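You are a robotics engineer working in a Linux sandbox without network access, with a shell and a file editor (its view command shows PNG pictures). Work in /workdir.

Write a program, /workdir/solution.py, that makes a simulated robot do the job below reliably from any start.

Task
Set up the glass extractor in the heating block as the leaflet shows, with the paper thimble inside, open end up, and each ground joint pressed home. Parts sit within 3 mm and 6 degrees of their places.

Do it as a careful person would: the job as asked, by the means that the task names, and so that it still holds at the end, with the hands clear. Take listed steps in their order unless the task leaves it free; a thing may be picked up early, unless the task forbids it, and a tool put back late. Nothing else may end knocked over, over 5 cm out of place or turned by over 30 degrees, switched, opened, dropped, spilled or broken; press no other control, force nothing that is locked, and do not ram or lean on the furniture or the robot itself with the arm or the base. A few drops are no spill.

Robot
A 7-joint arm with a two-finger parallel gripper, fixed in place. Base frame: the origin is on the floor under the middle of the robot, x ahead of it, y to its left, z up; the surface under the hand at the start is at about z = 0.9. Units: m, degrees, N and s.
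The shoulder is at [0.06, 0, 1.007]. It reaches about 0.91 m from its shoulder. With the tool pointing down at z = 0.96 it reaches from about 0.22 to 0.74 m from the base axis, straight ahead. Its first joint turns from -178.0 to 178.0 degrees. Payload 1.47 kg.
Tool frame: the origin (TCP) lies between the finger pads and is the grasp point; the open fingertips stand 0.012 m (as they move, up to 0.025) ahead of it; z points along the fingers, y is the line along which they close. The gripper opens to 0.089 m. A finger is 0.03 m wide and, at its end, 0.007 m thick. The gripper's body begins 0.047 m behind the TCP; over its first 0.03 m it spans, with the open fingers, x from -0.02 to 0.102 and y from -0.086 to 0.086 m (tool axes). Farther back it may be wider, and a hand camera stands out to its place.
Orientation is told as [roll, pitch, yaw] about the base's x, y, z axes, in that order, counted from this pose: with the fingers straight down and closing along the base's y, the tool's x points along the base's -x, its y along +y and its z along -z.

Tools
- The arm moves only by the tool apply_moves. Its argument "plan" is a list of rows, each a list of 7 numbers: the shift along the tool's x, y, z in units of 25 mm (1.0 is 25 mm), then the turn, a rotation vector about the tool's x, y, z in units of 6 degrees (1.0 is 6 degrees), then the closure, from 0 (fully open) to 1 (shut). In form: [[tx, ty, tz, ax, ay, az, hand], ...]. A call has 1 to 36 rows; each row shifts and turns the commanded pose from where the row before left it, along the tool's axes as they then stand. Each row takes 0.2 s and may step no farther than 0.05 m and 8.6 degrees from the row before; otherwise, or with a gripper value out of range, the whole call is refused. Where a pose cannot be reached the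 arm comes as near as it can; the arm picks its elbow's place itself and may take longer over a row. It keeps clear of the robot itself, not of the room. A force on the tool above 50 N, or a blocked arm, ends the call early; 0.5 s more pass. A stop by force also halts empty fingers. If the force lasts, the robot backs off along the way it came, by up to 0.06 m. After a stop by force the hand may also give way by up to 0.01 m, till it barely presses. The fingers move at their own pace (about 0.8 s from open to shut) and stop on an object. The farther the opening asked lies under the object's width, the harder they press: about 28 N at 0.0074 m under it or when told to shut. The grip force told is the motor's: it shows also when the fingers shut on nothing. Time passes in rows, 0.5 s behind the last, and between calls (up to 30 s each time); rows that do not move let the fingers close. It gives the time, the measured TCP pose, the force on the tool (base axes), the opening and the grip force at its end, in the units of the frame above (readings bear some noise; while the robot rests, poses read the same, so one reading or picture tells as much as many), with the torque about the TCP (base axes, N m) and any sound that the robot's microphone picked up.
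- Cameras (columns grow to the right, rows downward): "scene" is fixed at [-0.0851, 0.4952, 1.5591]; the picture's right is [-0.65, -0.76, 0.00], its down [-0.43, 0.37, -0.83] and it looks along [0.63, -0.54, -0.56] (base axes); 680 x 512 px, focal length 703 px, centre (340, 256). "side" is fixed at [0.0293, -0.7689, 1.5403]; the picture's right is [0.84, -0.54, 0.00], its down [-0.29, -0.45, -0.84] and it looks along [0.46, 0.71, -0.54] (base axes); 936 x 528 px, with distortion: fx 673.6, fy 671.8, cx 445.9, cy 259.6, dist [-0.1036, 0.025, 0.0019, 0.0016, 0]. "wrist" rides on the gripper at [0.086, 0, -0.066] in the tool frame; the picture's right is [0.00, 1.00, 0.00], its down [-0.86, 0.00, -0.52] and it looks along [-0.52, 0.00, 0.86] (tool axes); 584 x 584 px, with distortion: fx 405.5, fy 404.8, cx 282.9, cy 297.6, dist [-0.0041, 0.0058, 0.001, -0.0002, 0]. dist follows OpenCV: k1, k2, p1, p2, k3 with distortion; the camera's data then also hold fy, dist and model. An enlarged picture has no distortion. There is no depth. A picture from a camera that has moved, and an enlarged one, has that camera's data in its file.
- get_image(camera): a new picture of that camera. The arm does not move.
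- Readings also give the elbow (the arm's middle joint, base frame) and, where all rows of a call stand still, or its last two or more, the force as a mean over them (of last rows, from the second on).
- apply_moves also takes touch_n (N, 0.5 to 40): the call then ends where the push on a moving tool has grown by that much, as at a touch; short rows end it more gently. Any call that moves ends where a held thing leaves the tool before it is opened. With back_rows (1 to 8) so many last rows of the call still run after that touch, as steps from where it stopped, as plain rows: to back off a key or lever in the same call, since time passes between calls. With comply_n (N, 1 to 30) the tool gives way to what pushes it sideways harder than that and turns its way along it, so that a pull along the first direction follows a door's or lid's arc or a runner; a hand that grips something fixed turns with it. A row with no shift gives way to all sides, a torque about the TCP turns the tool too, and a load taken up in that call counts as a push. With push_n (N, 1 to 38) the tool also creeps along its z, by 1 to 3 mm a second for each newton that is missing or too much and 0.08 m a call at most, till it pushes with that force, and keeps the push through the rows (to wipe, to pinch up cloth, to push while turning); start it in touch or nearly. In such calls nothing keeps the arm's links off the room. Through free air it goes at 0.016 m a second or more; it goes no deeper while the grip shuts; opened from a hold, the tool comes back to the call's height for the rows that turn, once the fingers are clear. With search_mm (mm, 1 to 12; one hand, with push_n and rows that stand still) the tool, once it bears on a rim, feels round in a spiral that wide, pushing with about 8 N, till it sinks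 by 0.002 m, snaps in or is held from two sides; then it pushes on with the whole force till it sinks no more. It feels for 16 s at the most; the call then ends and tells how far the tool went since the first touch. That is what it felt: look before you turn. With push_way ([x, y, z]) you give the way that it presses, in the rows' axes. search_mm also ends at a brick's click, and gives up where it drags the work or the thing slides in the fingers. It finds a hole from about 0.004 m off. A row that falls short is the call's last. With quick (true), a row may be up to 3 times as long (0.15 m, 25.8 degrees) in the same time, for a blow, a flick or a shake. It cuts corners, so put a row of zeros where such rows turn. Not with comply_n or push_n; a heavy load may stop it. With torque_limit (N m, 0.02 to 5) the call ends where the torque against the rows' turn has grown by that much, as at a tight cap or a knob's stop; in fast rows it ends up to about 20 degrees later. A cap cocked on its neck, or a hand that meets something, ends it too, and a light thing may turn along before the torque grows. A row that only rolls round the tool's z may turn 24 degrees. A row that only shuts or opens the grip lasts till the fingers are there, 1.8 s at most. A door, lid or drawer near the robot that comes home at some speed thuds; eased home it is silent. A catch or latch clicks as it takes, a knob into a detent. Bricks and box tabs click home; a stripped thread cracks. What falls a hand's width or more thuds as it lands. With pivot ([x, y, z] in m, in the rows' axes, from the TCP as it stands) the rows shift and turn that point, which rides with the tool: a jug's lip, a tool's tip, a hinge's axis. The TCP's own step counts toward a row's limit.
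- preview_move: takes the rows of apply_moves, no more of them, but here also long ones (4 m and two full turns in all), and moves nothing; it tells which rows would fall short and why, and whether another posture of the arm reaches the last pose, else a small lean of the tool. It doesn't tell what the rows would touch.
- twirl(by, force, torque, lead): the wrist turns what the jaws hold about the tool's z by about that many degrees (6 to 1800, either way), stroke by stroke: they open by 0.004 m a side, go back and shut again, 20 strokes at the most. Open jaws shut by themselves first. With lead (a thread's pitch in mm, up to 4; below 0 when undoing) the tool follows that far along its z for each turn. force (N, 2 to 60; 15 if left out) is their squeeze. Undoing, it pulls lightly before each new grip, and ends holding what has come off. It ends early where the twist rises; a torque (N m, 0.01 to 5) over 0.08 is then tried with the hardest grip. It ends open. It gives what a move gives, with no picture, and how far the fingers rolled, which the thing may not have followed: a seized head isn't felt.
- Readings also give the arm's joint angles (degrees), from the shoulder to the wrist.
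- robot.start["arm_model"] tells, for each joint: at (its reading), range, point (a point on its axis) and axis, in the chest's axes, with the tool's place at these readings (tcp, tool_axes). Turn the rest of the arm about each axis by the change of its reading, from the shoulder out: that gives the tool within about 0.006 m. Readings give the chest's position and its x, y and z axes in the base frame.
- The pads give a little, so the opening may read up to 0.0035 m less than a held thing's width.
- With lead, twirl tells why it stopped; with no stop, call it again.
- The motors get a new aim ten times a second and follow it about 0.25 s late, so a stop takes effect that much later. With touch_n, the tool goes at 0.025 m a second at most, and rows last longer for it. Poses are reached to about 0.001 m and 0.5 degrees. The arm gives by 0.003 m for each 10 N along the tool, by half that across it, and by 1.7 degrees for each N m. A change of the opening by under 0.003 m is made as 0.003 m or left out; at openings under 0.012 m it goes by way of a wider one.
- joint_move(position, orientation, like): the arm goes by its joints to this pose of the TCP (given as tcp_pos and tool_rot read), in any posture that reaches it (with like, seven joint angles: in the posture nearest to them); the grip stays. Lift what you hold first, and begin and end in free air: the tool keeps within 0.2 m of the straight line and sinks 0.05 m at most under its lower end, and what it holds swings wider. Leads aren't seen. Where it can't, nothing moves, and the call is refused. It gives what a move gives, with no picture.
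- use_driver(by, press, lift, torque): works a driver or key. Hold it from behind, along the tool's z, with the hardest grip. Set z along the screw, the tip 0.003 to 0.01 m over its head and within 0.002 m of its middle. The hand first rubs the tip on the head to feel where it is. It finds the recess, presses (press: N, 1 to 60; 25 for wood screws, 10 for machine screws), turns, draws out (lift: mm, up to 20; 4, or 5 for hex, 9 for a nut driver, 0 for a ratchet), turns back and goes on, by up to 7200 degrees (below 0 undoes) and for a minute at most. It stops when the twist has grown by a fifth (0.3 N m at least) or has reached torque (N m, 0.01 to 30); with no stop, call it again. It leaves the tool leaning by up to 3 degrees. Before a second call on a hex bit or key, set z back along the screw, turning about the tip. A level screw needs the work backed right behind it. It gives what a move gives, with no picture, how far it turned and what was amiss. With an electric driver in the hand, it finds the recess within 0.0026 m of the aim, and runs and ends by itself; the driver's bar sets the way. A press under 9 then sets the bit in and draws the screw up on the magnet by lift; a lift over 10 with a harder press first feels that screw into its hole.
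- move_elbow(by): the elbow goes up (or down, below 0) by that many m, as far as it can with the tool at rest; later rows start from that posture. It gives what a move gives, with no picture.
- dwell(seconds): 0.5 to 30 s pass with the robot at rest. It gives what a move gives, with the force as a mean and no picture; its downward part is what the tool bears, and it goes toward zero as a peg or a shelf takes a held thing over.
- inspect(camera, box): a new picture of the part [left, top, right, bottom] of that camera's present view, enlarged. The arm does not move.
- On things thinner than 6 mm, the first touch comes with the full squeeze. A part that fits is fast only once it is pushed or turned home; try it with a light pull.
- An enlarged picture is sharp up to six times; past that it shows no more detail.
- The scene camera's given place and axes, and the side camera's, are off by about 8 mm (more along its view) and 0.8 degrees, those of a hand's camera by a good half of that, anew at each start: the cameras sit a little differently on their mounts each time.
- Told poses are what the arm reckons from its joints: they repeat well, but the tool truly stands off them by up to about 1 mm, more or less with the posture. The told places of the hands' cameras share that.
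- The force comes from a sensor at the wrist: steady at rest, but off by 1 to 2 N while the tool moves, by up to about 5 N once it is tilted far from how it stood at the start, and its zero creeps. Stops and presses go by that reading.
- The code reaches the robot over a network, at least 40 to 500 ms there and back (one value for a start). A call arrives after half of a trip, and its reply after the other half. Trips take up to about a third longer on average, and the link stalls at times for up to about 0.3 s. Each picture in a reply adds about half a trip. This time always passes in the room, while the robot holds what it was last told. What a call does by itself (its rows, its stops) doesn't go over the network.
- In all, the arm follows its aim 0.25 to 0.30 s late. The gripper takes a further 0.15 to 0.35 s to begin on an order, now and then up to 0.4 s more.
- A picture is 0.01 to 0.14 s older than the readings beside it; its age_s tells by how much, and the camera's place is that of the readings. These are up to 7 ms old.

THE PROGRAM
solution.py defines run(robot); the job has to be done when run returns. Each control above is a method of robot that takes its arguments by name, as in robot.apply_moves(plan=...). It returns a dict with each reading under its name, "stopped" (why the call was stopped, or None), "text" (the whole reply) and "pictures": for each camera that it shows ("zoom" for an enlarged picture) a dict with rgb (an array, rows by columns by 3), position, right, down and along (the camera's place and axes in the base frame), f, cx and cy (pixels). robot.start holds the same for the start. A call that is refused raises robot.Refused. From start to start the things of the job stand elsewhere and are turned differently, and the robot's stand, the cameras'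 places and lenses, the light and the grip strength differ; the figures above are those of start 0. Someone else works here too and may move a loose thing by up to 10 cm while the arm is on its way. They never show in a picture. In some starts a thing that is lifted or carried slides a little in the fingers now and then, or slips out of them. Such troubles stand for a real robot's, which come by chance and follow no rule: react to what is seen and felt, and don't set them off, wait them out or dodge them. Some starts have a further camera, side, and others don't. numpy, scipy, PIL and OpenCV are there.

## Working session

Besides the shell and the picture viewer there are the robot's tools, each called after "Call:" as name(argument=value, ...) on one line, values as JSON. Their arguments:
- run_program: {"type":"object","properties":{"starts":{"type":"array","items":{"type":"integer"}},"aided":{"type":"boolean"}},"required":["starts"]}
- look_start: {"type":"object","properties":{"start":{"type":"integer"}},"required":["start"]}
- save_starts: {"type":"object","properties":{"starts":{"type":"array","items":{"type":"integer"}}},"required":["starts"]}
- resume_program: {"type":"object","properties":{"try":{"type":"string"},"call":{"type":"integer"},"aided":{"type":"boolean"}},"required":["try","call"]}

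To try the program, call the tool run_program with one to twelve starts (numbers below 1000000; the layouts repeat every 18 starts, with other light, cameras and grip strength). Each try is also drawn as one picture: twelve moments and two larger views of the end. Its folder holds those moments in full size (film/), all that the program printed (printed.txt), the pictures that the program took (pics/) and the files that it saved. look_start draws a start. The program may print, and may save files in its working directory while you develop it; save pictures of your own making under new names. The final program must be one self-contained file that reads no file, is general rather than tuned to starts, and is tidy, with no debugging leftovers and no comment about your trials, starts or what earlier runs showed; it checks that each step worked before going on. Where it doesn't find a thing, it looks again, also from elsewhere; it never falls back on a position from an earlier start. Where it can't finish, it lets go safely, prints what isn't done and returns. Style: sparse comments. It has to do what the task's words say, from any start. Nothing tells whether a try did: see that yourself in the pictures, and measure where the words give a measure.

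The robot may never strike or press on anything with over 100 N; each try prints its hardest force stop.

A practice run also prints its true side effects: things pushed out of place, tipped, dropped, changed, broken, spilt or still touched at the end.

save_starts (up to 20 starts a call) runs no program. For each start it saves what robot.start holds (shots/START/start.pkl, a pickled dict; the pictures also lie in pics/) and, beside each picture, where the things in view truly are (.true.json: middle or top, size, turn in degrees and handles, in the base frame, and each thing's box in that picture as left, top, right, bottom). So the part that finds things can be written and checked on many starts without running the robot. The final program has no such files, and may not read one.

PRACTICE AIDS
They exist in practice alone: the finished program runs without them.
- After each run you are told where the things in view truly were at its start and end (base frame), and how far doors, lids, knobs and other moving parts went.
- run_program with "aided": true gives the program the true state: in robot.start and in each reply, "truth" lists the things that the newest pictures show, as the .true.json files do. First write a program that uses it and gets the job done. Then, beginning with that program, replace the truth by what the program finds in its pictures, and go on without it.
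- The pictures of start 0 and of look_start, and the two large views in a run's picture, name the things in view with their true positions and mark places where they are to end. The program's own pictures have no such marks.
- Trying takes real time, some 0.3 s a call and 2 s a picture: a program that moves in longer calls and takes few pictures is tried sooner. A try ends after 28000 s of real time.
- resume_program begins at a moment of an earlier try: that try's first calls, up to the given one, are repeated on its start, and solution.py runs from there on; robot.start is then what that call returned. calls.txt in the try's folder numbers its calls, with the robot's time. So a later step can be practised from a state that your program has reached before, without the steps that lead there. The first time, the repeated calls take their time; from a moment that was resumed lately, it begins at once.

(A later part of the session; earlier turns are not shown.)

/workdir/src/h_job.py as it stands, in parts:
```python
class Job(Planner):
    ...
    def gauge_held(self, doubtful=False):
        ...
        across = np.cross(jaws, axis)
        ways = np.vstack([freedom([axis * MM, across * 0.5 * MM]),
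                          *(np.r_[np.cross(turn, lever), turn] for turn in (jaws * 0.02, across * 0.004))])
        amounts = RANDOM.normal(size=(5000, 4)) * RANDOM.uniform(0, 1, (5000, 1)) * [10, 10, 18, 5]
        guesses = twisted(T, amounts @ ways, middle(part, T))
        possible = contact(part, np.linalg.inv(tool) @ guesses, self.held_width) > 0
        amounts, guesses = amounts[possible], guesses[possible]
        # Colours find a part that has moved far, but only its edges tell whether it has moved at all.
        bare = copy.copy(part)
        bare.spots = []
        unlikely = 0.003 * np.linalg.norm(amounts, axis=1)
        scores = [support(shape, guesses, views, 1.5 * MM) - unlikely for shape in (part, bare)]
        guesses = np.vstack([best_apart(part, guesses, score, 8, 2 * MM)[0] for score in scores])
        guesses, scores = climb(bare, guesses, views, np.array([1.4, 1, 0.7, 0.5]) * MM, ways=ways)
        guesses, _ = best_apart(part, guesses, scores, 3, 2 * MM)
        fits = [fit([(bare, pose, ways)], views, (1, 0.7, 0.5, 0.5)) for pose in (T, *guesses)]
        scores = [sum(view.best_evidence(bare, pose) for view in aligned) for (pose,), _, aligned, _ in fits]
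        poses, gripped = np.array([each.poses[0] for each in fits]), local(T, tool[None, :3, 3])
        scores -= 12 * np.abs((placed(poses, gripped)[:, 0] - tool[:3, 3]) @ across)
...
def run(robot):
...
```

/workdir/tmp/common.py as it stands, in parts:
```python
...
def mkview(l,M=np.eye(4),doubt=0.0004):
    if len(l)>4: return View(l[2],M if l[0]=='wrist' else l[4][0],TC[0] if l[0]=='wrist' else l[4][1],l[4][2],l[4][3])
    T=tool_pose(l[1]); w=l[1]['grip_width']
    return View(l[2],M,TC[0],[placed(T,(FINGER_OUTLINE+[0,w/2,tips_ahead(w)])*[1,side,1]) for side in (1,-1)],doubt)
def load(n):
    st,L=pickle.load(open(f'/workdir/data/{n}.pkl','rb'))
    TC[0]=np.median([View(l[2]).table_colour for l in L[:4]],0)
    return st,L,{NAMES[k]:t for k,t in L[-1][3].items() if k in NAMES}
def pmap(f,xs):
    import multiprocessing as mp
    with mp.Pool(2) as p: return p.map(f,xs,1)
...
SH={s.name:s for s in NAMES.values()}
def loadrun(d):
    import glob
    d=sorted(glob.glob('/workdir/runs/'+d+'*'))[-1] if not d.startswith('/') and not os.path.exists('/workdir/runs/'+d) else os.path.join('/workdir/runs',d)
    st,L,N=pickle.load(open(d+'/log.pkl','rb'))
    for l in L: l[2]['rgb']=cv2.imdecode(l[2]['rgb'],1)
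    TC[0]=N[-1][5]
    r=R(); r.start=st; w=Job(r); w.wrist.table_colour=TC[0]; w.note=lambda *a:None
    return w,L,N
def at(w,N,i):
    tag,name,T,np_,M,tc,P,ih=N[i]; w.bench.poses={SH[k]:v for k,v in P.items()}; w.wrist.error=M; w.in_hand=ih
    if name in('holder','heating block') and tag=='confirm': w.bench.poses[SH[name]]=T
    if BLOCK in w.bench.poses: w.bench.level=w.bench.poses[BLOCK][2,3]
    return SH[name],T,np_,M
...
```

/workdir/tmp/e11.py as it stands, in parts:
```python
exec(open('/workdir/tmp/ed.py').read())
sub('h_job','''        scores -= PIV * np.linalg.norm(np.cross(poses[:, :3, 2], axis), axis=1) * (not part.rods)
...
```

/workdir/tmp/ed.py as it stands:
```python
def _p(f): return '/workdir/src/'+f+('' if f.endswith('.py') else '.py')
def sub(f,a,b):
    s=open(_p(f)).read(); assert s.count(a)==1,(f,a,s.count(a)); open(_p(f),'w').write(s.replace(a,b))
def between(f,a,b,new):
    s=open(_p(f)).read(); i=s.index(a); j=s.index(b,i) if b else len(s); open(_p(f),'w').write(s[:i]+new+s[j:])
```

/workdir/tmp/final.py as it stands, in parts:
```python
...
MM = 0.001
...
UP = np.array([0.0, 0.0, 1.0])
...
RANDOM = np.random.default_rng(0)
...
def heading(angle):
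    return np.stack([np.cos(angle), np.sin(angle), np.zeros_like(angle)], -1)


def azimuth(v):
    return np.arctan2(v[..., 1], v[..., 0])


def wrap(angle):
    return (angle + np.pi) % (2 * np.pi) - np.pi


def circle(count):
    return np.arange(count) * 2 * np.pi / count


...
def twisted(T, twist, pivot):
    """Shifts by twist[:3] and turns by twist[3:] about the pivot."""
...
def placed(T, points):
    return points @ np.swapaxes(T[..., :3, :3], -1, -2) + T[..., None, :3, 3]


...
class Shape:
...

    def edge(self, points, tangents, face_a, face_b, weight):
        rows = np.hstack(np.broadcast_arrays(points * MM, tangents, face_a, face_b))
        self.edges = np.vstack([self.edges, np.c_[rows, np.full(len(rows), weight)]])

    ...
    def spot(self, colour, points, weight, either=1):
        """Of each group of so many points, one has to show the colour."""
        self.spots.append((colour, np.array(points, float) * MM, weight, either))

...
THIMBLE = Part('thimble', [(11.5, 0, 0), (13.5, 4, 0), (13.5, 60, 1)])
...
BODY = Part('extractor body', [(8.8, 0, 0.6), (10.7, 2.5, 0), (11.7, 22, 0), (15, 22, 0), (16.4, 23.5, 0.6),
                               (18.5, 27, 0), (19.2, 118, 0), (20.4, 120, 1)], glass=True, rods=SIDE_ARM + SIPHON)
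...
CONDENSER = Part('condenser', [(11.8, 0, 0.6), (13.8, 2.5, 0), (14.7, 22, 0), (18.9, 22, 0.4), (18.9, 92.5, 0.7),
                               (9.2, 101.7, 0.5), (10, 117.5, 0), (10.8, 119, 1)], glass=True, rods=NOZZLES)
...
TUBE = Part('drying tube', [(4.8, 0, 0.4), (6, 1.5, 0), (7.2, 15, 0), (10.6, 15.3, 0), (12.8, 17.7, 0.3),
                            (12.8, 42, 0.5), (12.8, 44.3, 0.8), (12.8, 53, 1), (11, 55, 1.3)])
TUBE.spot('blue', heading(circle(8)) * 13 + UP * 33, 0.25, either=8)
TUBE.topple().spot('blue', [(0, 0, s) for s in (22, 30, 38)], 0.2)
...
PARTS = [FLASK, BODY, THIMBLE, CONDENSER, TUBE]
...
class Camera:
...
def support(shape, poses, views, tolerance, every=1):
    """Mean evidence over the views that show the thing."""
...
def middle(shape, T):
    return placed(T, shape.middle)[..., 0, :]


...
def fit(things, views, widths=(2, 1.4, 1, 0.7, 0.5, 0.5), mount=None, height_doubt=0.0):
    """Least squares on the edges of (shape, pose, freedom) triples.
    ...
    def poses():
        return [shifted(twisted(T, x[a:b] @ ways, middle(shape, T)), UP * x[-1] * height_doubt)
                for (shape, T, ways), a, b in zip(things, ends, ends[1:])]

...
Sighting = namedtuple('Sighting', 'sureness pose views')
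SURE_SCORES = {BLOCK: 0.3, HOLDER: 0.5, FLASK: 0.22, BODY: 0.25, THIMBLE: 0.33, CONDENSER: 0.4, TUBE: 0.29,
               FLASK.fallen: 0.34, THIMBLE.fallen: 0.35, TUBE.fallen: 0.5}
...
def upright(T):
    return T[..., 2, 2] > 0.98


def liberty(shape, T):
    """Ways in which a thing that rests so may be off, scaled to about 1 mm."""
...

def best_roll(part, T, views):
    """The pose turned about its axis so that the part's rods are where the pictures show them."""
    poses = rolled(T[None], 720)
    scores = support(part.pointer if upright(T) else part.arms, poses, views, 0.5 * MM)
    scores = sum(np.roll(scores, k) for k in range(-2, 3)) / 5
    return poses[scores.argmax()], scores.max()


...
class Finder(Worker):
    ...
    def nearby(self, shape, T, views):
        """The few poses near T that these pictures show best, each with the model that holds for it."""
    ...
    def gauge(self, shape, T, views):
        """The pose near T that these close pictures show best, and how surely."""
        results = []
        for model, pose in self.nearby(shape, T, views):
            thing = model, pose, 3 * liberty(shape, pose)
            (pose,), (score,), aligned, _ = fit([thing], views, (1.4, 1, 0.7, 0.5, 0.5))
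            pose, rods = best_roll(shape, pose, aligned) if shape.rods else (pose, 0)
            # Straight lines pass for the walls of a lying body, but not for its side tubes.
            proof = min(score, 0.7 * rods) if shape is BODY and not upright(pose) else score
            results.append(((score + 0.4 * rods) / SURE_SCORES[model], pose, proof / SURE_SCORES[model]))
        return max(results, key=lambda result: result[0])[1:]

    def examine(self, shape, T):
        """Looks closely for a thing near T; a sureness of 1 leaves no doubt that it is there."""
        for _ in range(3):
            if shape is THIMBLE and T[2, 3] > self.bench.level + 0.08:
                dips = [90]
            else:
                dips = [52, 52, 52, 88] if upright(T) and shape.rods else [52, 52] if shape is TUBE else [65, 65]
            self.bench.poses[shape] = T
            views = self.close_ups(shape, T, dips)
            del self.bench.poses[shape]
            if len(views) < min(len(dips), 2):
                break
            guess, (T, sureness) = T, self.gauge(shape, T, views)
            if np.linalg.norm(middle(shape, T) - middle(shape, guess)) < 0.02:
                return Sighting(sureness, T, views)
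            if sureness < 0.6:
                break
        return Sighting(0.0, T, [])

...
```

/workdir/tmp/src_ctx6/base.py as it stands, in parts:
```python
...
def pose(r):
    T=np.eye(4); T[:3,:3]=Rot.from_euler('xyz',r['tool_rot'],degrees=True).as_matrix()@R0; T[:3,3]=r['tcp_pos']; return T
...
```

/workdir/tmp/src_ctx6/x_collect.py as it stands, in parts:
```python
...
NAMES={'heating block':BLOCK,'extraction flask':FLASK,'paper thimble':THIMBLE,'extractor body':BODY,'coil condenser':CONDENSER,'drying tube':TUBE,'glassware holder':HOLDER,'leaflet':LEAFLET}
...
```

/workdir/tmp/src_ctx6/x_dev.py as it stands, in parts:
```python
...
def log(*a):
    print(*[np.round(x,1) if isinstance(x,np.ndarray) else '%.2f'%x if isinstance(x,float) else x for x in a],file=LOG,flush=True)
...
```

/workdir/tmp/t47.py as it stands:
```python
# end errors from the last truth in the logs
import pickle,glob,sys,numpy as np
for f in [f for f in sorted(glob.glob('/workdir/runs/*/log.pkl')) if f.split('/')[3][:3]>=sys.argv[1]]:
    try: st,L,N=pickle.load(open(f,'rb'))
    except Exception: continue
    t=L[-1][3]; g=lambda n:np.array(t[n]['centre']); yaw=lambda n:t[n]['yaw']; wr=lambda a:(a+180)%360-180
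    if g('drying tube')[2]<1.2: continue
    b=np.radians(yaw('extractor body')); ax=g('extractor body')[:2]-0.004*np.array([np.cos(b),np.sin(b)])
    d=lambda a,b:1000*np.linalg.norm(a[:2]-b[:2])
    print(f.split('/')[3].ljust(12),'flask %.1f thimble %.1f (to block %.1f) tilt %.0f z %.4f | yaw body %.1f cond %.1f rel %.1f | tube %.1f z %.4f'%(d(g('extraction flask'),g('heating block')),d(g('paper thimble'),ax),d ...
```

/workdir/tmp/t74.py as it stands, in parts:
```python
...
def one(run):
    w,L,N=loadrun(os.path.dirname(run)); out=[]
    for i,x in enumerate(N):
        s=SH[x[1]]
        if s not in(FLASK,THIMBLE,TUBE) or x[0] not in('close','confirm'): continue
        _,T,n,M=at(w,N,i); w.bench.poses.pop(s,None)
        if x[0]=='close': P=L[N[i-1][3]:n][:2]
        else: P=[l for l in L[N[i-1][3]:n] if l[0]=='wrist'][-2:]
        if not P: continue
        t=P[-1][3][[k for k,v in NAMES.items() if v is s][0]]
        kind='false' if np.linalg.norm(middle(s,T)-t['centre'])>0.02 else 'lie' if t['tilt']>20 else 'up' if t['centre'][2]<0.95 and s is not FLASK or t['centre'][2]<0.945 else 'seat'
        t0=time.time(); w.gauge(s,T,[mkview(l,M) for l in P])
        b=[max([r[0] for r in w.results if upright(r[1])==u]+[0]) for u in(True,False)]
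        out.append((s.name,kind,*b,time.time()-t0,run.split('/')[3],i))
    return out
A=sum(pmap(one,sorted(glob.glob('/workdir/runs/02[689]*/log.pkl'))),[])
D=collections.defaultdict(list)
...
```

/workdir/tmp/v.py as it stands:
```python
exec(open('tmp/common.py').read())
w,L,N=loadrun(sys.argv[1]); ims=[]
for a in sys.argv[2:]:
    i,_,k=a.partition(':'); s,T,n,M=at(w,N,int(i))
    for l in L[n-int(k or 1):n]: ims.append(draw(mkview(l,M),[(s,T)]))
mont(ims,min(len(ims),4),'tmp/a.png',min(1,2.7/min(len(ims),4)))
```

```bash
cd /workdir; cat > tmp/t89.py <<'EOF'
# score, bare score and rods of all logged sightings
exec(open('tmp/common.py').read())
import glob,collections
def one(run):
    w,L,N=loadrun(os.path.dirname(run)); out=[]
    for i,x in enumerate(N):
        s=SH[x[1]]
        if s not in PARTS or x[0]!='confirm': continue
        _,T,n,M=at(w,N,i); up=upright(T)
        if s is BODY and not up: continue
        P=[l for l in L[N[i-1][3]:n] if l[0]=='wrist'][-(4 if up and s.rods else 1 if s is THIMBLE and T[2,3]>0.98 else 2):]
        key=[k for k,v in NAMES.items() if v is s][0]
        if not P or key not in P[-1][3]: continue
        t=P[-1][3][key]; c=placed(T,np.array([{BODY:[0.004,0,0.06],CONDENSER:[0,0.0125,0.0595]}.get(s,s.middle[0])]))[0]; e=np.linalg.norm(c-t['centre'])
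        V=[mkview(l,M) for l in P]; m=s if up else s.fallen
        (pose,),(score,),al,_=fit([(m,T,3*liberty(s,T))],V,(0.7,0.5,0.5)); rods=best_roll(s,pose,al)[1] if s.rods else 0
        bare=copy.copy(m); bare.spots=[]
        kind=('up' if up else 'lie')+('' if T[2,3]<0.95 else '-high')
        out.append((s.name,kind,'true' if e<0.005 else 'false' if e>0.02 else 'near',score,support(bare,pose[None],al,0.5*MM)[0],rods,run.split('/')[3],i))
    return out
A=sum(pmap(one,sorted(glob.glob('/workdir/runs/02[5-9]*/log.pkl')+glob.glob('/workdir/runs/03*/log.pkl'))),[])
pickle.dump(A,open('tmp/t89.pkl','wb'))
D=collections.defaultdict(list)
for a in A: D[a[:3]].append(a[3:6])
for k in sorted(D):
    d=np.array(D[k]); q=[0,3,10,50] if k[2]=='true' else [100,97,90,50]
    print('%-9s %-8s %-5s %3d'%(k[0][-9:],k[1],k[2],len(d)),'score',np.percentile(d[:,0],q),'bare',np.percentile(d[:,1],q),*(['rods',np.percentile(d[:,2],q)] if d[:,2].any() else []))
EOF
timeout 575 python3 tmp/t89.py
```

```text
condenser lie      false   1 score [-0.08 -0.08 -0.08 -0.08] bare [0.07 0.07 0.07 0.07] rods [-0.23 -0.23 -0.23 -0.23]
condenser lie      true  122 score [0.48 0.58 0.61 0.77] bare [0.11 0.23 0.26 0.35] rods [0.18 0.24 0.28 0.49]
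condenser up       true   44 score [0.59 0.6  0.61 0.73] bare [0.4  0.4  0.43 0.46] rods [0.6  0.61 0.61 0.78]
condenser up-high  true  104 score [0.5  0.55 0.6  0.72] bare [0.2  0.25 0.31 0.44] rods [0.5  0.52 0.55 0.68]
ying tube lie      false  15 score [ 0.03  0.03  0.02 -0.01] bare [0.2  0.19 0.16 0.13]
ying tube lie      true   10 score [0.63 0.64 0.65 0.68] bare [0.35 0.35 0.35 0.37]
ying tube up       true  135 score [0.18 0.23 0.33 0.47] bare [0.24 0.27 0.28 0.35]
ying tube up-high  true   49 score [0.41 0.44 0.47 0.52] bare [0.2  0.22 0.25 0.28]
ctor body up       false   1 score [0.15 0.15 0.15 0.15] bare [-0.06 -0.06 -0.06 -0.06] rods [0.06 0.06 0.06 0.06]
ctor body up       true   43 score [0.51 0.51 0.56 0.64] bare [0.43 0.44 0.5  0.53] rods [0.4  0.41 0.46 0.57]
ctor body up-high  near    1 score [0.23 0.23 0.23 0.23] bare [0.21 0.21 0.21 0.21] rods [0.26 0.26 0.26 0.26]
ctor body up-high  true   80 score [0.22 0.27 0.32 0.57] bare [0.18 0.23 0.25 0.46] rods [0.31 0.35 0.46 0.59]
flask     lie      false  34 score [ 0.23  0.22  0.18 -0.01] bare [0.17 0.16 0.12 0.03]
flask     lie      near    1 score [0.22 0.22 0.22 0.22] bare [0.17 0.17 0.17 0.17]
flask     lie      true   29 score [0.32 0.35 0.39 0.5 ] bare [0.3  0.36 0.38 0.47]
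flask     up       true  109 score [0.44 0.47 0.47 0.49] bare [0.44 0.47 0.47 0.49]
thimble   lie      false  26 score [0.18 0.18 0.11 0.02] bare [0.18 0.18 0.13 0.02]
thimble   lie      true    5 score [0.36 0.37 0.37 0.42] bare [0.36 0.37 0.37 0.42]
thimble   lie-high false   2 score [0.12 0.12 0.12 0.1 ] bare [0.14 0.14 0.14 0.14]
thimble   up       false   1 score [-0.11 -0.11 -0.11 -0.11] bare [-0.06 -0.06 -0.06 -0.06]
thimble   up       true  123 score [0.42 0.48 0.56 0.64] bare [0.37 0.38 0.41 0.47]
thimble   up-high  false   2 score [0.21 0.2  0.18 0.07] bare [0.29 0.28 0.26 0.15]
thimble   up-high  true   41 score [0.51 0.52 0.53 0.55] bare [0.34 0.35 0.36 0.38]
```

```bash
cd /workdir; cat > tmp/t90.py <<'EOF'
exec(open('tmp/common.py').read())
import glob
A=pickle.load(open('tmp/t89.pkl','rb')); A=sorted([a for a in A if a[0]=='drying tube' and a[1]=='up' and a[2]=='true'],key=lambda a:a[3])[:24]
def one(run):
    w,L,N=loadrun(run); out=[]
    for a in A:
        if a[6]!=run: continue
        i=a[7]; _,T,n,M=at(w,N,i); V=[mkview(l,M) for l in L[n-2:n]]; r=[]
        for hs in((33,),(43,),(33,43),(26,33,40,43)):
            m=copy.copy(TUBE); m.spots=[]; pts=np.vstack([heading(circle(8))*13+UP*h for h in hs]); m.spot('blue',pts,0.25,either=len(pts)); m.spot('white',[(0,0,55)],0.1)
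            r.append(support(m,T[None],V,0.5*MM)[0])
        out.append('%s %d %s bare %.2f'%(run,i,np.array(r),a[4]))
    return out
print(*sum(pmap(one,sorted({a[6] for a in A})),[]),sep='\n')
EOF
python3 tmp/t90.py
```

```text
025_start20 65 [0.36 0.51 0.51 0.52] bare 0.37
025_start25 55 [0.32 0.44 0.44 0.44] bare 0.33
028_start36 91 [0.34 0.55 0.55 0.55] bare 0.36
028_start41 55 [0.33 0.47 0.47 0.47] bare 0.37
029_start11 17 [0.38 0.47 0.47 0.49] bare 0.37
031_start2 61 [0.26 0.47 0.47 0.47] bare 0.28
031_start2 23 [0.27 0.47 0.47 0.47] bare 0.28
031_start2 114 [0.28 0.49 0.49 0.49] bare 0.29
032_start16 35 [0.37 0.59 0.59 0.59] bare 0.38
032_start2 28 [0.28 0.48 0.48 0.48] bare 0.28
032_start5 74 [0.32 0.44 0.44 0.44] bare 0.31
033_start45 12 [0.32 0.39 0.39 0.4 ] bare 0.35
033_start45 57 [0.36 0.45 0.45 0.45] bare 0.37
033_start46 12 [0.18 0.41 0.41 0.41] bare 0.28
033_start46 18 [0.19 0.23 0.23 0.23] bare 0.30
033_start46 79 [0.2  0.25 0.25 0.25] bare 0.31
033_start46 84 [0.21 0.25 0.25 0.25] bare 0.32
033_start46 29 [0.23 0.27 0.27 0.27] bare 0.30
033_start46 23 [0.25 0.26 0.26 0.26] bare 0.32
033_start46 76 [0.26 0.29 0.29 0.29] bare 0.32
033_start49 57 [0.34 0.39 0.42 0.42] bare 0.31
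033_start50 12 [0.31 0.41 0.41 0.41] bare 0.33
033_start50 62 [0.36 0.51 0.51 0.51] bare 0.37
033_start50 73 [0.36 0.52 0.52 0.52] bare 0.37
```

```bash
cd /workdir; python3 - <<'EOF'
exec(open('/workdir/tmp/ed.py').read())
sub('b_parts',"TUBE.spot('blue', heading(circle(8)) * 13 + UP * 33, 0.25, either=8)","TUBE.spot('blue', [13 * out + s * UP for s in (33, 43) for out in heading(circle(8))], 0.25, either=16)")
sub('b_parts','''    def edge(self, points''','''    def colourless(self):
        shape = copy.copy(self)
        shape.spots = []
        return shape

    def edge(self, points''')
sub('h_job','''        bare = copy.copy(part)
        bare.spots = []
''','''        bare = part.colourless()
''')
sub('f_find',"BODY: 0.25, THIMBLE: 0.33, CONDENSER: 0.4, TUBE: 0.29,","BODY: 0.39, THIMBLE: 0.33, CONDENSER: 0.48, TUBE: 0.27,")
between('f_find',"        results = []\n","    def examine(",'''        results = []
        for model, pose in self.nearby(shape, T, views):
            # Glints lead to the body, but any glass has them, so they are no proof of it.
            thing = model.colourless() if shape is BODY else model, pose, 3 * liberty(shape, pose)
            (pose,), (score,), aligned, _ = fit([thing], views, (1.4, 1, 0.7, 0.5, 0.5))
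            pose, rods = best_roll(shape, pose, aligned) if shape.rods else (pose, 0)
            results.append((pose, (score + 0.4 * rods) / SURE_SCORES[model]))
        return max(results, key=lambda result: result[1])

''')
EOF
cat > tmp/t91.py <<'EOF'
# replay of gauge for lying bodies, from the guess that the run had
exec(open('tmp/common.py').read())
import glob
def one(run):
    w,L,N=loadrun(os.path.dirname(run)); out=[]; last=None
    for i,x in enumerate(N):
        s=SH[x[1]]
        if s is not BODY or x[0]!='confirm' or upright(x[2]): continue
        _,T,n,M=at(w,N,i); P=[l for l in L[N[i-1][3]:n] if l[0]=='wrist'][-2:]; w.bench.poses.pop(s,None)
        if len(P)<2 or 'extractor body' not in P[-1][3]: continue
        t=P[-1][3]['extractor body']; err=lambda T:1000*np.linalg.norm(placed(T,np.array([[0.004,0,0.06]]))[0]-t['centre'])
        G=twisted(T,np.r_[RANDOM.normal(size=2)*0.004,0,0,0,RANDOM.normal()*0.05+np.pi*(i%2)],middle(s,T))
        F,sure=w.gauge(s,G,[mkview(l,M) for l in P])
        out.append((err(T),err(F),abs(np.degrees(wrap(azimuth(F[:3,0])-np.radians(t['yaw'])))),sure,run.split('/')[3],i))
    return out
A=sum(pmap(one,sorted(glob.glob('/workdir/runs/'+sys.argv[1]+'*/log.pkl'))),[])
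D=np.array([a[:4] for a in A]); t=D[:,0]<25
print('true',t.sum(),np.percentile(D[t,3],[0,5,25,50]),'false',(~t).sum(),np.sort(D[~t,3])[::-1][:6])
for a in A:
    if a[0]<25 and (a[1]>2.5 or a[2]>5 or a[3]<1): print(np.array(a[:4]),*a[4:])
EOF
timeout 570 python3 tmp/t91.py 03
```

```text
true 66 [0.98 1.03 1.25 1.39] false 30 [0.63 0.55 0.51 0.5  0.5  0.48]
[2.76 2.69 1.36 1.49] 030_start7 13
[1.3  2.61 0.88 1.17] 032_start2 36
[  7.03   6.79 177.85   1.36] 033_start50 9
[0.61 0.63 0.19 0.98] 033_start51 11
```

```bash
cd /workdir; python3 tmp/v.py 033_start50 9:2 22:2; cat > tmp/t92.py <<'EOF'
exec(open('tmp/common.py').read())
w,L,N=loadrun('033_start50'); s,T,n,M=at(w,N,9); V=[mkview(l,M) for l in L[n-2:n]]
for P in(T,N[22][2]):
    (pose,),(score,),al,_=fit([(s.colourless(),P,3*liberty(s,P))],V,(1.4,1,0.7,0.5,0.5)); pose,rods=best_roll(s,pose,al); print(score,rods,pose[:3,3],pose[:3,2],pose[:3,0])
EOF
python3 tmp/t92.py
```

```text
0.35999049329462035 0.39126135479836244 [ 0.38 -0.1   0.92] [ 0.08 -1.    0.03] [-0.6  -0.07 -0.8 ]
0.3697220047983687 0.39518991538456516 [ 0.38 -0.1   0.92] [ 0.08 -1.    0.02] [-0.6  -0.06 -0.8 ]
```

View /workdir/tmp/a.png

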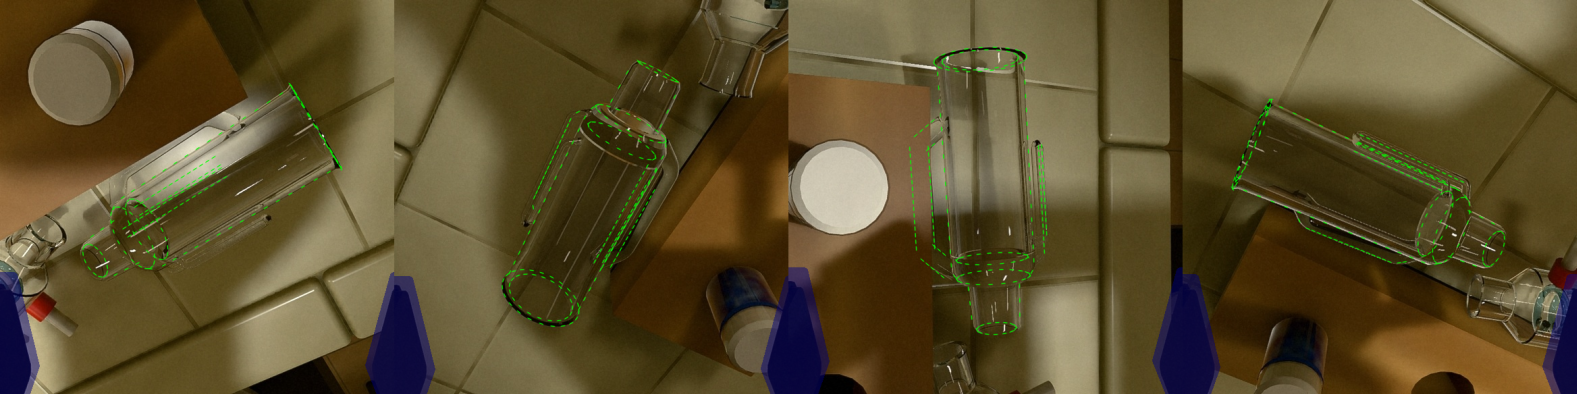

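```bash
cd /workdir; python3 - <<'EOF'
exec(open('/workdir/tmp/ed.py').read())
sub('f_find',"def best_roll(part, T, views):","def best_roll(part, T, views, level):")
sub('f_find',"    scores = sum(np.roll(scores, k) for k in range(-2, 3)) / 5\n","    scores = sum(np.roll(scores, k) for k in range(-2, 3)) / 5\n    scores -= 60 * np.maximum(level - 0.003 - placed(poses, part.skin)[..., 2].min(1), 0)\n")
sub('f_find',"best_roll(shape, pose, aligned)","best_roll(shape, pose, aligned, self.bench.level)")
EOF
sed -i 's/best_roll(s,pose,al)/best_roll(s,pose,al,w.bench.level)/' tmp/t92.py tmp/t88.py tmp/t89.py; python3 tmp/t92.py; timeout 570 python3 tmp/t91.py 03
```

```text
0.35999049329462035 0.31586868848119465 [ 0.38 -0.1   0.92] [ 0.08 -1.    0.03] [ 0.96  0.07 -0.27]
0.3697220047983687 0.320345462787719 [ 0.38 -0.1   0.92] [ 0.08 -1.    0.02] [ 0.96  0.07 -0.27]
true 66 [0.98 1.04 1.23 1.39] false 30 [0.58 0.49 0.49 0.48 0.47 0.44]
[2.76 2.69 1.36 1.49] 030_start7 13
[0.61 0.75 0.15 0.98] 033_start51 11
```

```bash
cd /workdir; cp src/f_find.py tmp/f_find.bak; python3 - <<'EOF'
exec(open('/workdir/tmp/ed.py').read())
sub('f_find',"        return max(results, key","        self.results = [r[::-1] for r in results]\n        return max(results, key")
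EOF
sed "s/if s not in(FLASK,THIMBLE,TUBE) or/if s is not TUBE or/; s#glob.glob('/workdir/runs/02\[689\]\*/log.pkl')#glob.glob('/workdir/runs/029*/log.pkl')+glob.glob('/workdir/runs/03*/log.pkl')#" tmp/t74.py > tmp/t74f.py; timeout 550 python3 tmp/t74f.py; cp tmp/f_find.bak src/f_find.py; bash dev.sh
```

```text
('drying tube', 'false') 15 up [0. 0. 0. 0.] fallen [0.   0.   0.01 0.25] diff [-0.25  0.  ] t 2.7
('drying tube', 'lie') 18 up [0.39 0.44 0.64 0.9 ] fallen [1.09 1.21 1.34 1.42] diff [-0.97 -0.4 ] t 3.1
('drying tube', 'seat') 26 up [1.67 1.82 1.92 2.1 ] fallen [0.   0.   0.   0.09] diff [1.67 2.1 ] t 1.1
('drying tube', 'up') 89 up [0.82 1.58 1.89 2.35] fallen [0.   0.12 0.31 0.69] diff [0.82 1.95] t 2.6
```

Call:
run_program(starts=[52,53,54,55,56,57,58,59,60,61], aided=true)

```text
start 52: the program ran to its end; ended at 601 s after 369 calls; force stops 0; side effects: none; picture: runs/034_start52/film.png
truly, at the start (base frame, m): heating block middle [0.571, 0.134, 0.923], turned 169.0 degrees; extraction flask middle [0.542, 0.268, 0.942], turned -25.0 degrees; paper thimble middle [0.412, 0.108, 0.93], turned 155.0 degrees; extractor body middle [0.438, -0.008, 0.918], turned -74.0 degrees; coil condenser middle [0.654, -0.165, 0.915], turned -13.0 degrees; drying tube middle [0.55, -0.21, 0.948], turned -90.0 degrees; glassware holder middle [0.55, -0.13, 0.918], turned -90.0 degrees
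truly, at the end (base frame, m): heating block middle [0.571, 0.134, 0.923], turned 169.0 degrees; extraction flask middle [0.571, 0.134, 0.956], turned -40.0 degrees; paper thimble middle [0.572, 0.136, 1.041], turned 161.0 degrees; extractor body middle [0.568, 0.135, 1.037], turned 169.0 degrees; coil condenser middle [0.569, 0.122, 1.135], turned 169.0 degrees; drying tube middle [0.571, 0.134, 1.207], turned -47.0 degrees
truly, parts that move: jet pump knob turns from 0 (shut) to 180 (open) degrees: 0 at the start, 0 to 0 on the way, 0 at the end
The extractor is set up.

start 53: the program ran to its end; ended at 868 s after 426 calls; force stops 0; side effects: none; picture: runs/034_start53/film.png
truly, at the start (base frame, m): heating block middle [0.646, 0.152, 0.923], turned -145.0 degrees; extraction flask middle [0.459, -0.092, 0.942], turned -151.0 degrees; paper thimble middle [0.606, 0.28, 0.93], turned 29.0 degrees; extractor body middle [0.512, 0.255, 0.918], turned 66.0 degrees; coil condenser middle [0.693, 0.027, 0.916], turned -49.0 degrees; drying tube middle [0.587, -0.208, 0.948], turned -95.0 degrees; glassware holder middle [0.595, -0.128, 0.918], turned -95.0 degrees
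truly, at the end (base frame, m): heating block middle [0.646, 0.152, 0.923], turned -145.0 degrees; extraction flask middle [0.645, 0.152, 0.956], turned -121.0 degrees; paper thimble middle [0.644, 0.153, 1.041], turned 20.0 degrees; extractor body middle [0.642, 0.15, 1.037], turned -145.0 degrees; coil condenser middle [0.652, 0.142, 1.135], turned -145.0 degrees; drying tube middle [0.645, 0.152, 1.207], turned -5.0 degrees
The extractor is set up.

start 54: the program ran to its end; ended at 583 s after 378 calls; force stops 0; side effects: none; picture: runs/034_start54/film.png
truly, at the start (base frame, m): heating block middle [0.53, -0.064, 0.923], turned -91.0 degrees; extraction flask middle [0.454, 0.128, 0.942], turned 47.0 degrees; paper thimble middle [0.341, 0.145, 0.93], turned -100.0 degrees; extractor body middle [0.625, -0.334, 0.918], turned 114.0 degrees; coil condenser middle [0.404, -0.078, 0.915], turned 15.0 degrees; drying tube middle [0.521, -0.375, 0.948], turned -101.0 degrees
truly, at the end (base frame, m): heating block middle [0.53, -0.064, 0.923], turned -91.0 degrees; extraction flask middle [0.531, -0.065, 0.956], turned 28.0 degrees; paper thimble middle [0.531, -0.065, 1.041], turned -128.0 degrees; extractor body middle [0.531, -0.068, 1.037], turned -90.0 degrees; coil condenser middle [0.543, -0.065, 1.135], turned -91.0 degrees; drying tube middle [0.531, -0.065, 1.207], turned -68.0 degrees
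truly, parts that move: jet pump knob turns from 0 (shut) to 180 (open) degrees: 0 at the start, 0 to 0 on the way, 0 at the end
The extractor is set up.

start 55: the program ran to its end; ended at 640 s after 347 calls; force stops 0; side effects: none; picture: runs/034_start55/film.png
truly, at the start (base frame, m): heating block middle [0.476, -0.062, 0.923], turned 96.0 degrees; extraction flask middle [0.554, 0.327, 0.942], turned -40.0 degrees; paper thimble middle [0.54, 0.185, 0.93], turned 21.0 degrees; extractor body middle [0.628, 0.094, 0.918], turned -32.0 degrees; coil condenser middle [0.522, 0.051, 0.915], turned -48.0 degrees; drying tube middle [0.617, -0.258, 0.948], turned -85.0 degrees
truly, at the end (base frame, m): heating block middle [0.476, -0.062, 0.923], turned 96.0 degrees; extraction flask middle [0.476, -0.062, 0.956], turned -86.0 degrees; paper thimble middle [0.476, -0.062, 1.041], turned -4.0 degrees; extractor body middle [0.476, -0.058, 1.037], turned 97.0 degrees; coil condenser middle [0.464, -0.063, 1.135], turned 96.0 degrees; drying tube middle [0.476, -0.062, 1.207], turned -70.0 degrees
The extractor is set up.

start 56: the program ran to its end; ended at 537 s after 351 calls; force stops 0; side effects: none; picture: runs/034_start56/film.png
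truly, at the start (base frame, m): heating block middle [0.469, -0.04, 0.923], turned -84.0 degrees; extraction flask middle [0.552, 0.178, 0.942], turned 158.0 degrees; paper thimble middle [0.609, 0.048, 0.93], turned 4.0 degrees; extractor body middle [0.681, -0.066, 0.918], turned 8.0 degrees; coil condenser middle [0.69, -0.261, 0.915], turned -14.0 degrees; drying tube middle [0.595, -0.239, 0.948], turned -90.0 degrees
truly, at the end (base frame, m): heating block middle [0.469, -0.04, 0.923], turned -84.0 degrees; extraction flask middle [0.468, -0.04, 0.956], turned 128.0 degrees; paper thimble middle [0.469, -0.04, 1.041], turned -9.0 degrees; extractor body middle [0.468, -0.043, 1.037], turned -85.0 degrees; coil condenser middle [0.48, -0.038, 1.135], turned -84.0 degrees; drying tube middle [0.468, -0.04, 1.207], turned -75.0 degrees
truly, parts that move: jet pump knob turns from 0 (shut) to 180 (open) degrees: 0 at the start, 0 to 0 on the way, 0 at the end
The extractor is set up.

start 57: the program ran to its end; ended at 718 s after 397 calls; force stops 0; side effects: none; picture: runs/034_start57/film.png
truly, at the start (base frame, m): heating block middle [0.372, -0.404, 0.923], turned -107.0 degrees; extraction flask middle [0.46, -0.251, 0.942], turned 115.0 degrees; paper thimble middle [0.563, -0.326, 0.93], turned 175.0 degrees; extractor body middle [0.114, -0.769, 0.918], turned -58.0 degrees; coil condenser middle [-0.015, -0.675, 0.915], turned -74.0 degrees; drying tube middle [0.072, -0.691, 0.948], turned -155.0 degrees; glassware holder middle [0.144, -0.657, 0.918], turned -155.0 degrees
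truly, at the end (base frame, m): heating block middle [0.372, -0.404, 0.923], turned -107.0 degrees; extraction flask middle [0.371, -0.404, 0.956], turned 99.0 degrees; paper thimble middle [0.371, -0.406, 1.041], turned 156.0 degrees; extractor body middle [0.37, -0.408, 1.037], turned -108.0 degrees; coil condenser middle [0.383, -0.409, 1.135], turned -109.0 degrees; drying tube middle [0.371, -0.404, 1.207], turned -125.0 degrees
truly, parts that move: jet pump knob turns from 0 (shut) to 180 (open) degrees: 0 at the start, 0 to 0 on the way, 0 at the end
The extractor is set up.

start 58: the program ran to its end; ended at 664 s after 357 calls; force stops 0; side effects: none; picture: runs/034_start58/film.png
truly, at the start (base frame, m): heating block middle [0.412, -0.156, 0.923], turned -95.0 degrees; extraction flask middle [0.541, 0.031, 0.942], turned -99.0 degrees; paper thimble middle [0.597, 0.161, 0.93], turned -41.0 degrees; extractor body middle [0.526, 0.147, 0.918], turned 179.0 degrees; coil condenser middle [0.638, -0.112, 0.915], turned -3.0 degrees; drying tube middle [0.538, -0.292, 0.948], turned -93.0 degrees
truly, at the end (base frame, m): heating block middle [0.412, -0.156, 0.923], turned -95.0 degrees; extraction flask middle [0.411, -0.156, 0.956], turned -122.0 degrees; paper thimble middle [0.413, -0.156, 1.041], turned -79.0 degrees; extractor body middle [0.411, -0.16, 1.037], turned -96.0 degrees; coil condenser middle [0.424, -0.157, 1.135], turned -96.0 degrees; drying tube middle [0.411, -0.156, 1.207], turned -93.0 degrees
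The extractor is set up.

start 59: the program ran to its end; ended at 563 s after 347 calls; force stops 0; side effects: none; picture: runs/034_start59/film.png
truly, at the start (base frame, m): heating block middle [0.411, -0.041, 0.923], turned 151.0 degrees; extraction flask middle [0.548, -0.099, 0.942], turned -138.0 degrees; paper thimble middle [0.457, 0.121, 0.93], turned 85.0 degrees; extractor body middle [0.38, -0.384, 0.918], turned 156.0 degrees; coil condenser middle [0.364, -0.235, 0.915], turned 118.0 degrees; drying tube middle [0.527, -0.408, 0.948], turned -100.0 degrees
truly, at the end (base frame, m): heating block middle [0.411, -0.041, 0.923], turned 151.0 degrees; extraction flask middle [0.411, -0.041, 0.956], turned -138.0 degrees; paper thimble middle [0.413, -0.042, 1.041], turned 42.0 degrees; extractor body middle [0.408, -0.039, 1.037], turned 151.0 degrees; coil condenser middle [0.405, -0.052, 1.135], turned 151.0 degrees; drying tube middle [0.411, -0.041, 1.207], turned -70.0 degrees
truly, parts that move: jet pump knob turns from 0 (shut) to 180 (open) degrees: 0 at the start, 0 to 0 on the way, 0 at the end
The extractor is set up.

start 60: the program ran to its end; ended at 1098 s after 649 calls; force stops 0; side effects: none; picture: runs/034_start60/film.png
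truly, at the start (base frame, m): heating block middle [0.497, 0.103, 0.923], turned 101.0 degrees; extraction flask middle [0.429, 0.26, 0.942], turned -133.0 degrees; paper thimble middle [0.369, 0.138, 0.93], turned 6.0 degrees; extractor body middle [0.397, -0.286, 0.918], turned 133.0 degrees; coil condenser middle [0.307, -0.262, 0.923], turned -5.0 degrees; drying tube middle [0.371, -0.211, 0.948], turned -82.0 degrees; glassware holder middle [0.36, -0.131, 0.918], turned -82.0 degrees
truly, at the end (base frame, m): heating block middle [0.497, 0.103, 0.923], turned 101.0 degrees; extraction flask middle [0.497, 0.103, 0.956], turned -152.0 degrees; paper thimble middle [0.496, 0.102, 1.041], turned 33.0 degrees; extractor body middle [0.496, 0.107, 1.037], turned 101.0 degrees; coil condenser middle [0.485, 0.101, 1.135], turned 100.0 degrees; drying tube middle [0.497, 0.103, 1.207], turned -42.0 degrees
truly, parts that move: jet pump knob turns from 0 (shut) to 180 (open) degrees: 0 at the start, 0 to 0 on the way, 0 at the end
Setback: the thimble slipped out of the fingers.
Setback: the thimble slipped out of the fingers.
Setback: the thimble slipped out of the fingers.
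The extractor is set up.

start 61: the program ran to its end; ended at 598 s after 351 calls; force stops 0; side effects: none; picture: runs/034_start61/film.png
truly, at the start (base frame, m): heating block middle [0.503, 0.036, 0.923], turned 116.0 degrees; extraction flask middle [0.536, 0.162, 0.942], turned -3.0 degrees; paper thimble middle [0.606, 0.219, 0.93], turned 70.0 degrees; extractor body middle [0.46, -0.125, 0.918], turned 150.0 degrees; coil condenser middle [0.454, -0.206, 0.929], turned -86.0 degrees; drying tube middle [0.576, -0.292, 0.948], turned -93.0 degrees; glassware holder middle [0.58, -0.213, 0.918], turned -93.0 degrees
truly, at the end (base frame, m): heating block middle [0.503, 0.036, 0.923], turned 116.0 degrees; extraction flask middle [0.502, 0.037, 0.956], turned -18.0 degrees; paper thimble middle [0.502, 0.036, 1.041], turned 66.0 degrees; extractor body middle [0.501, 0.04, 1.037], turned 116.0 degrees; coil condenser middle [0.491, 0.031, 1.135], turned 117.0 degrees; drying tube middle [0.502, 0.037, 1.207], turned -63.0 degrees
truly, parts that move: jet pump knob turns from 0 (shut) to 180 (open) degrees: 0 at the start, 0 to 0 on the way, 0 at the end
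The extractor is set up.
```

```bash
cd /workdir; python3 tmp/t47.py 034 | tail -10; for d in runs/034_*; do echo $d $(grep -E " confirm " $d/log.txt | awk '$NF<1.15{printf "%s:%s:%s ",$1,$5,$NF}') cand $(grep -c candidate $d/log.txt); done; sed -n '/move thimble/,/move condenser/p' runs/034_start60/log.txt | cut -c1-165
```

```text
034_start52  flask 0.0 thimble 1.8 (to block 2.2) tilt 0 z 1.0410 | yaw body 0.0 cond 0.0 rel 0.0 | tube 0.0 z 1.2070
034_start53  flask 1.0 thimble 1.5 (to block 2.2) tilt 0 z 1.0410 | yaw body 0.0 cond 0.0 rel 0.0 | tube 1.0 z 1.2070
034_start54  flask 1.4 thimble 1.0 (to block 1.4) tilt 0 z 1.0410 | yaw body 1.0 cond 0.0 rel -1.0 | tube 1.4 z 1.2070
034_start55  flask 0.0 thimble 0.5 (to block 0.0) tilt 0 z 1.0410 | yaw body 1.0 cond 0.0 rel -1.0 | tube 0.0 z 1.2070
034_start56  flask 1.0 thimble 1.7 (to block 0.0) tilt 0 z 1.0410 | yaw body -1.0 cond 0.0 rel 1.0 | tube 1.0 z 1.2070
034_start57  flask 1.0 thimble 1.8 (to block 2.2) tilt 1 z 1.0410 | yaw body -1.0 cond -2.0 rel -1.0 | tube 1.0 z 1.2070
034_start58  flask 1.0 thimble 1.6 (to block 1.0) tilt 0 z 1.0410 | yaw body -1.0 cond -1.0 rel 0.0 | tube 1.0 z 1.2070
034_start59  flask 0.0 thimble 1.8 (to block 2.2) tilt 0 z 1.0410 | yaw body 0.0 cond 0.0 rel 0.0 | tube 0.0 z 1.2070
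034_start60  flask 0.0 thimble 1.3 (to block 1.4) tilt 0 z 1.0410 | yaw body 0.0 cond -1.0 rel -1.0 | tube 0.0 z 1.2070
034_start61  flask 1.4 thimble 0.9 (to block 1.0) tilt 0 z 1.0410 | yaw body 0.0 cond 1.0 rel 1.0 | tube 1.4 z 1.2070
runs/034_start52 cand 0
runs/034_start53 9:body:0.08 cand 1
runs/034_start54 cand 0
runs/034_start55 57:body:0.91 cand 0
runs/034_start56 cand 0
runs/034_start57 64:body:1.00 cand 0
runs/034_start58 cand 0
runs/034_start59 cand 0
runs/034_start60 15:flask:0.15 71:thimble:1.05 cand 1
runs/034_start61 cand 0
45 t419 p103 move thimble  a0v s72 w27 c3.1 to [0.498 0.103 1.056]
46 t434 p104 hover thimble e[ 0.3  0.3 -0. ] tilt 0.0/0 0.63
   #253 z 0.9728 F [0.0, 0.4, 0.2] M [-0.09, 0.01, 0.0] w 0.0248 17.50
   #254 z 1.0228 F [0.2, 0.3, -0.2] M [-0.09, 0.04, 0.0] w 0.0188 0.10 stopped in row 5: the held thing left the tool; the commanded pose is now the measured one
47 t443 p104 trouble block  the thimble slipped out of the fingers
48 t458 p106 confirm block e[ 1. -0. -0.] dyaw 0.0 tilt 0.0/0 2.08
49 t485 p112 confirm holder e[ 0.9  0.7 -0. ] dyaw -0.0 tilt 0.0/0 2.21
50 t499 p116 confirm body e[ 0.8  0.1 -0. ] dyaw -0.7 tilt 0.0/0 1.84
51 t514 p118 confirm condenser e[0.8 0.8 0.1] dyaw 10.5 tilt 92.5/93 1.55
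52 t521 p120 confirm tube e[1.  0.6 0.5] tilt 0.0/0 2.01
53 t532 p122 confirm thimble e[ 0.7  0.9 -0. ] tilt 0.0/0 2.01
54 t532 p122 move thimble  a0v s72 w27 c3.1 to [0.498 0.103 1.056]
55 t548 p123 hover thimble e[ 0.7  0.9 -0. ] tilt 0.0/0 0.63
   #319 z 0.9726 F [0.2, 0.4, -0.2] M [-0.08, 0.03, 0.0] w 0.0248 16.90
   #320 z 1.0179 F [0.5, 0.2, -0.1] M [-0.04, 0.08, 0.01] w 0.0224 0.10 stopped in row 5: the held thing left the tool; the commanded pose is now the measured one
56 t558 p123 trouble block  the thimble slipped out of the fingers
57 t569 p125 confirm block e[ 0.9 -0.2 -0. ] dyaw 0.0 tilt 0.0/0 2.08
58 t596 p131 confirm holder e[ 0.9  0.9 -0. ] dyaw -0.0 tilt 0.0/0 2.23
59 t611 p135 confirm body e[ 0.7  0.1 -0. ] dyaw -0.8 tilt 0.0/0 1.86
60 t625 p137 confirm condenser e[ 0.9  0.7 -0.3] dyaw 12.2 tilt 92.0/93 1.57
61 t632 p139 confirm tube e[1.1 0.5 0.5] tilt 0.0/0 2.08
62 t644 p141 confirm thimble e[ 1.4  0.5 -0. ] tilt 0.0/0 2.03
63 t644 p141 move thimble  a0v s72 w27 c3.1 to [0.497 0.103 1.056]
64 t661 p142 hover thimble e[ 1.4  0.5 -0. ] tilt 0.0/0 0.62
   #383 z 0.9733 F [0.1, 0.1, 0.0] M [-0.05, 0.03, 0.0] w 0.0251 17.90
   #386 jm like off 18 [  13.   -0.    0.   80.   -0.  101. -142.] [24.6, -16.0, -2.4, 98.0, -0.9, 98.5, -143.2] the held thing left the tool; the commanded pose is 
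65 t673 p142 trouble block  the thimble slipped out of the fingers
66 t684 p144 confirm block e[ 0.9  0.  -0. ] dyaw 0.0 tilt 0.0/0 2.07
67 t711 p150 confirm holder e[ 0.8  0.8 -0. ] dyaw 0.0 tilt 0.0/0 2.27
68 t726 p154 confirm body e[ 0.8  0.1 -0. ] dyaw -1.3 tilt 0.0/0 1.79
69 t739 p156 confirm condenser e[1.  0.9 0.6] dyaw 12.1 tilt 92.0/93 1.61
70 t744 p158 confirm tube e[1.  0.6 0.5] tilt 0.0/0 2.09
71 t756 p160 confirm thimble e[-2.5  1.9 -1.1] tilt 90.8/90 1.05
72 t765 p162 confirm thimble e[ 0.5  0.8 -0.7] tilt 89.6/90 1.41
73 t765 p162 move thimble  a75^ s63 w27 c5.4 to [ 0.474 -0.039  0.9  ]
74 t774 p163 hover thimble e[ 0.5  0.8 -0.7] tilt 89.6/90 0.51
   #450 z 0.9336 F [-0.4, -1.8, 4.7] M [-0.11, 0.13, 0.01] w 0.0264 18.60
75 t782 p166 held thimble e[-0.2  0.6 -0.4] tilt 89.4/89 0.39 0.39 [ 0.   0.  -0.5] [-0.9  0.  -1.6] [-0.   0.2 -0. ]
76 t792 p169 held thimble e[-0.4  1.  -0.1] tilt 0.5/0 0.68 0.64 [0.  0.  0.3] [0.9 2.5 0.7] [-0.1  0.3 -0. ]
77 t797 p169 lower thimble  0.31 [0. 0. 0.]
78 t806 p171 confirm thimble e[ 0.2  0.6 -0. ] tilt 0.0/0 2.02
79 t806 p171 move thimble  a0v s72 w27 c3.1 to [0.497 0.103 1.056]
80 t813 p172 hover thimble e[ 0.2  0.6 -0. ] tilt 0.0/0 0.61
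   #477 z 0.9732 F [0.4, 0.3, 0.1] M [-0.06, 0.06, 0.0] w 0.0248 16.60
81 t825 p175 held thimble e[ 0.3 -0.2 -0.5] tilt 0.6/1 0.67 0.65 [-0.1  0.3  0.8] [0.2 0.3 0.8] [ 0.2  0.1 -0. ]
82 t825 p178 hover body e[ 0.8  0.1 -0. ] dyaw -1.3 tilt 0.0/0 0.66
83 t834 p178 lower thimble  0.09 [0. 0. 0.]
84 t840 p179 confirm thimble e[ 0.7  0.1 -0. ] tilt 0.0/0 1.74
85 t849 p181 confirm condenser e[ 0.6  0.7 -1.2] dyaw 11.6 tilt 92.0/93 1.74
86 t849 p181 move condenser  a90^ s118 w22 c6.2 to [ 0.361 -0.131  0.914]
```

```bash
cd /workdir; cat tmp/t75.py; ls data | head -30 | tr '\n' ' '; ls shots | wc -l
```

```text
# can fallen parts be gripped?
exec(open('tmp/common.py').read())
import glob,collections
WANT=[SH[k] for k in SH if k.split()[-1] in sys.argv[1].split(',')]
def one(run):
    r=R(); r.start,_,N=pickle.load(open(run,'rb')); w=Job(r); w.note=lambda *a:None; out=[]; rng=np.random.default_rng(1)
    for s in WANT:
        i=[i for i,x in enumerate(N) if x[0]=='move' and x[1]==s.name][0]; at(w,N,i); home=middle(s,w.bench.poses[s]); blk=w.bench.poses[BLOCK][:3,3]
        for k in range(int(sys.argv[2])):
            w.bench.poses.pop(s,None); w.vacated=[home]
            while 1:
                spot=home+(blk-home)*rng.uniform(0,1.1)+rng.normal(size=3)*0.05; spot[2]=w.bench.level+0.001
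                T=lying(s,spot[None])[0]
                g=w.bench.gaps(placed(T,s.skin)+UP*0.0)
                sk=placed(T,s.skin); g=min(sh.distance(local(P,sk)).min() for sh,P in w.bench.poses.items())
                if g>0 and (k%2 or g<0.004): break
            w.bench.poses[s]=T; t0=time.time(); m=w.next_move(s)
            out.append((s.name,'touch' if g<0.004 else 'free','none' if not m else 'stand' if upright(m.goal) else 'bed' if m.width<0.05 else 'ends',time.time()-t0,run,i,T,m and (m.cost,m.width)))
    return out
A=sum(pmap(one,sorted(glob.glob('/workdir/runs/02[68]*/log.pkl'))),[])
print(sorted(collections.Counter(a[:3] for a in A).items()),np.mean([a[3] for a in A]))
pickle.dump(A,open('tmp/t75.pkl','wb'))
0.pkl 1.pkl 10.pkl 11.pkl 12.pkl 13.pkl 14.pkl 15.pkl 16.pkl 17.pkl 2.pkl 3.pkl 4.pkl 5.pkl 6.pkl 7.pkl 8.pkl 9.pkl cal.pkl coarse.pkl fine.pkl yaw.pkl z10.pkl z13.pkl z15.pkl z17.pkl z2.pkl z3.pkl z4.pkl z5.pkl 18
```

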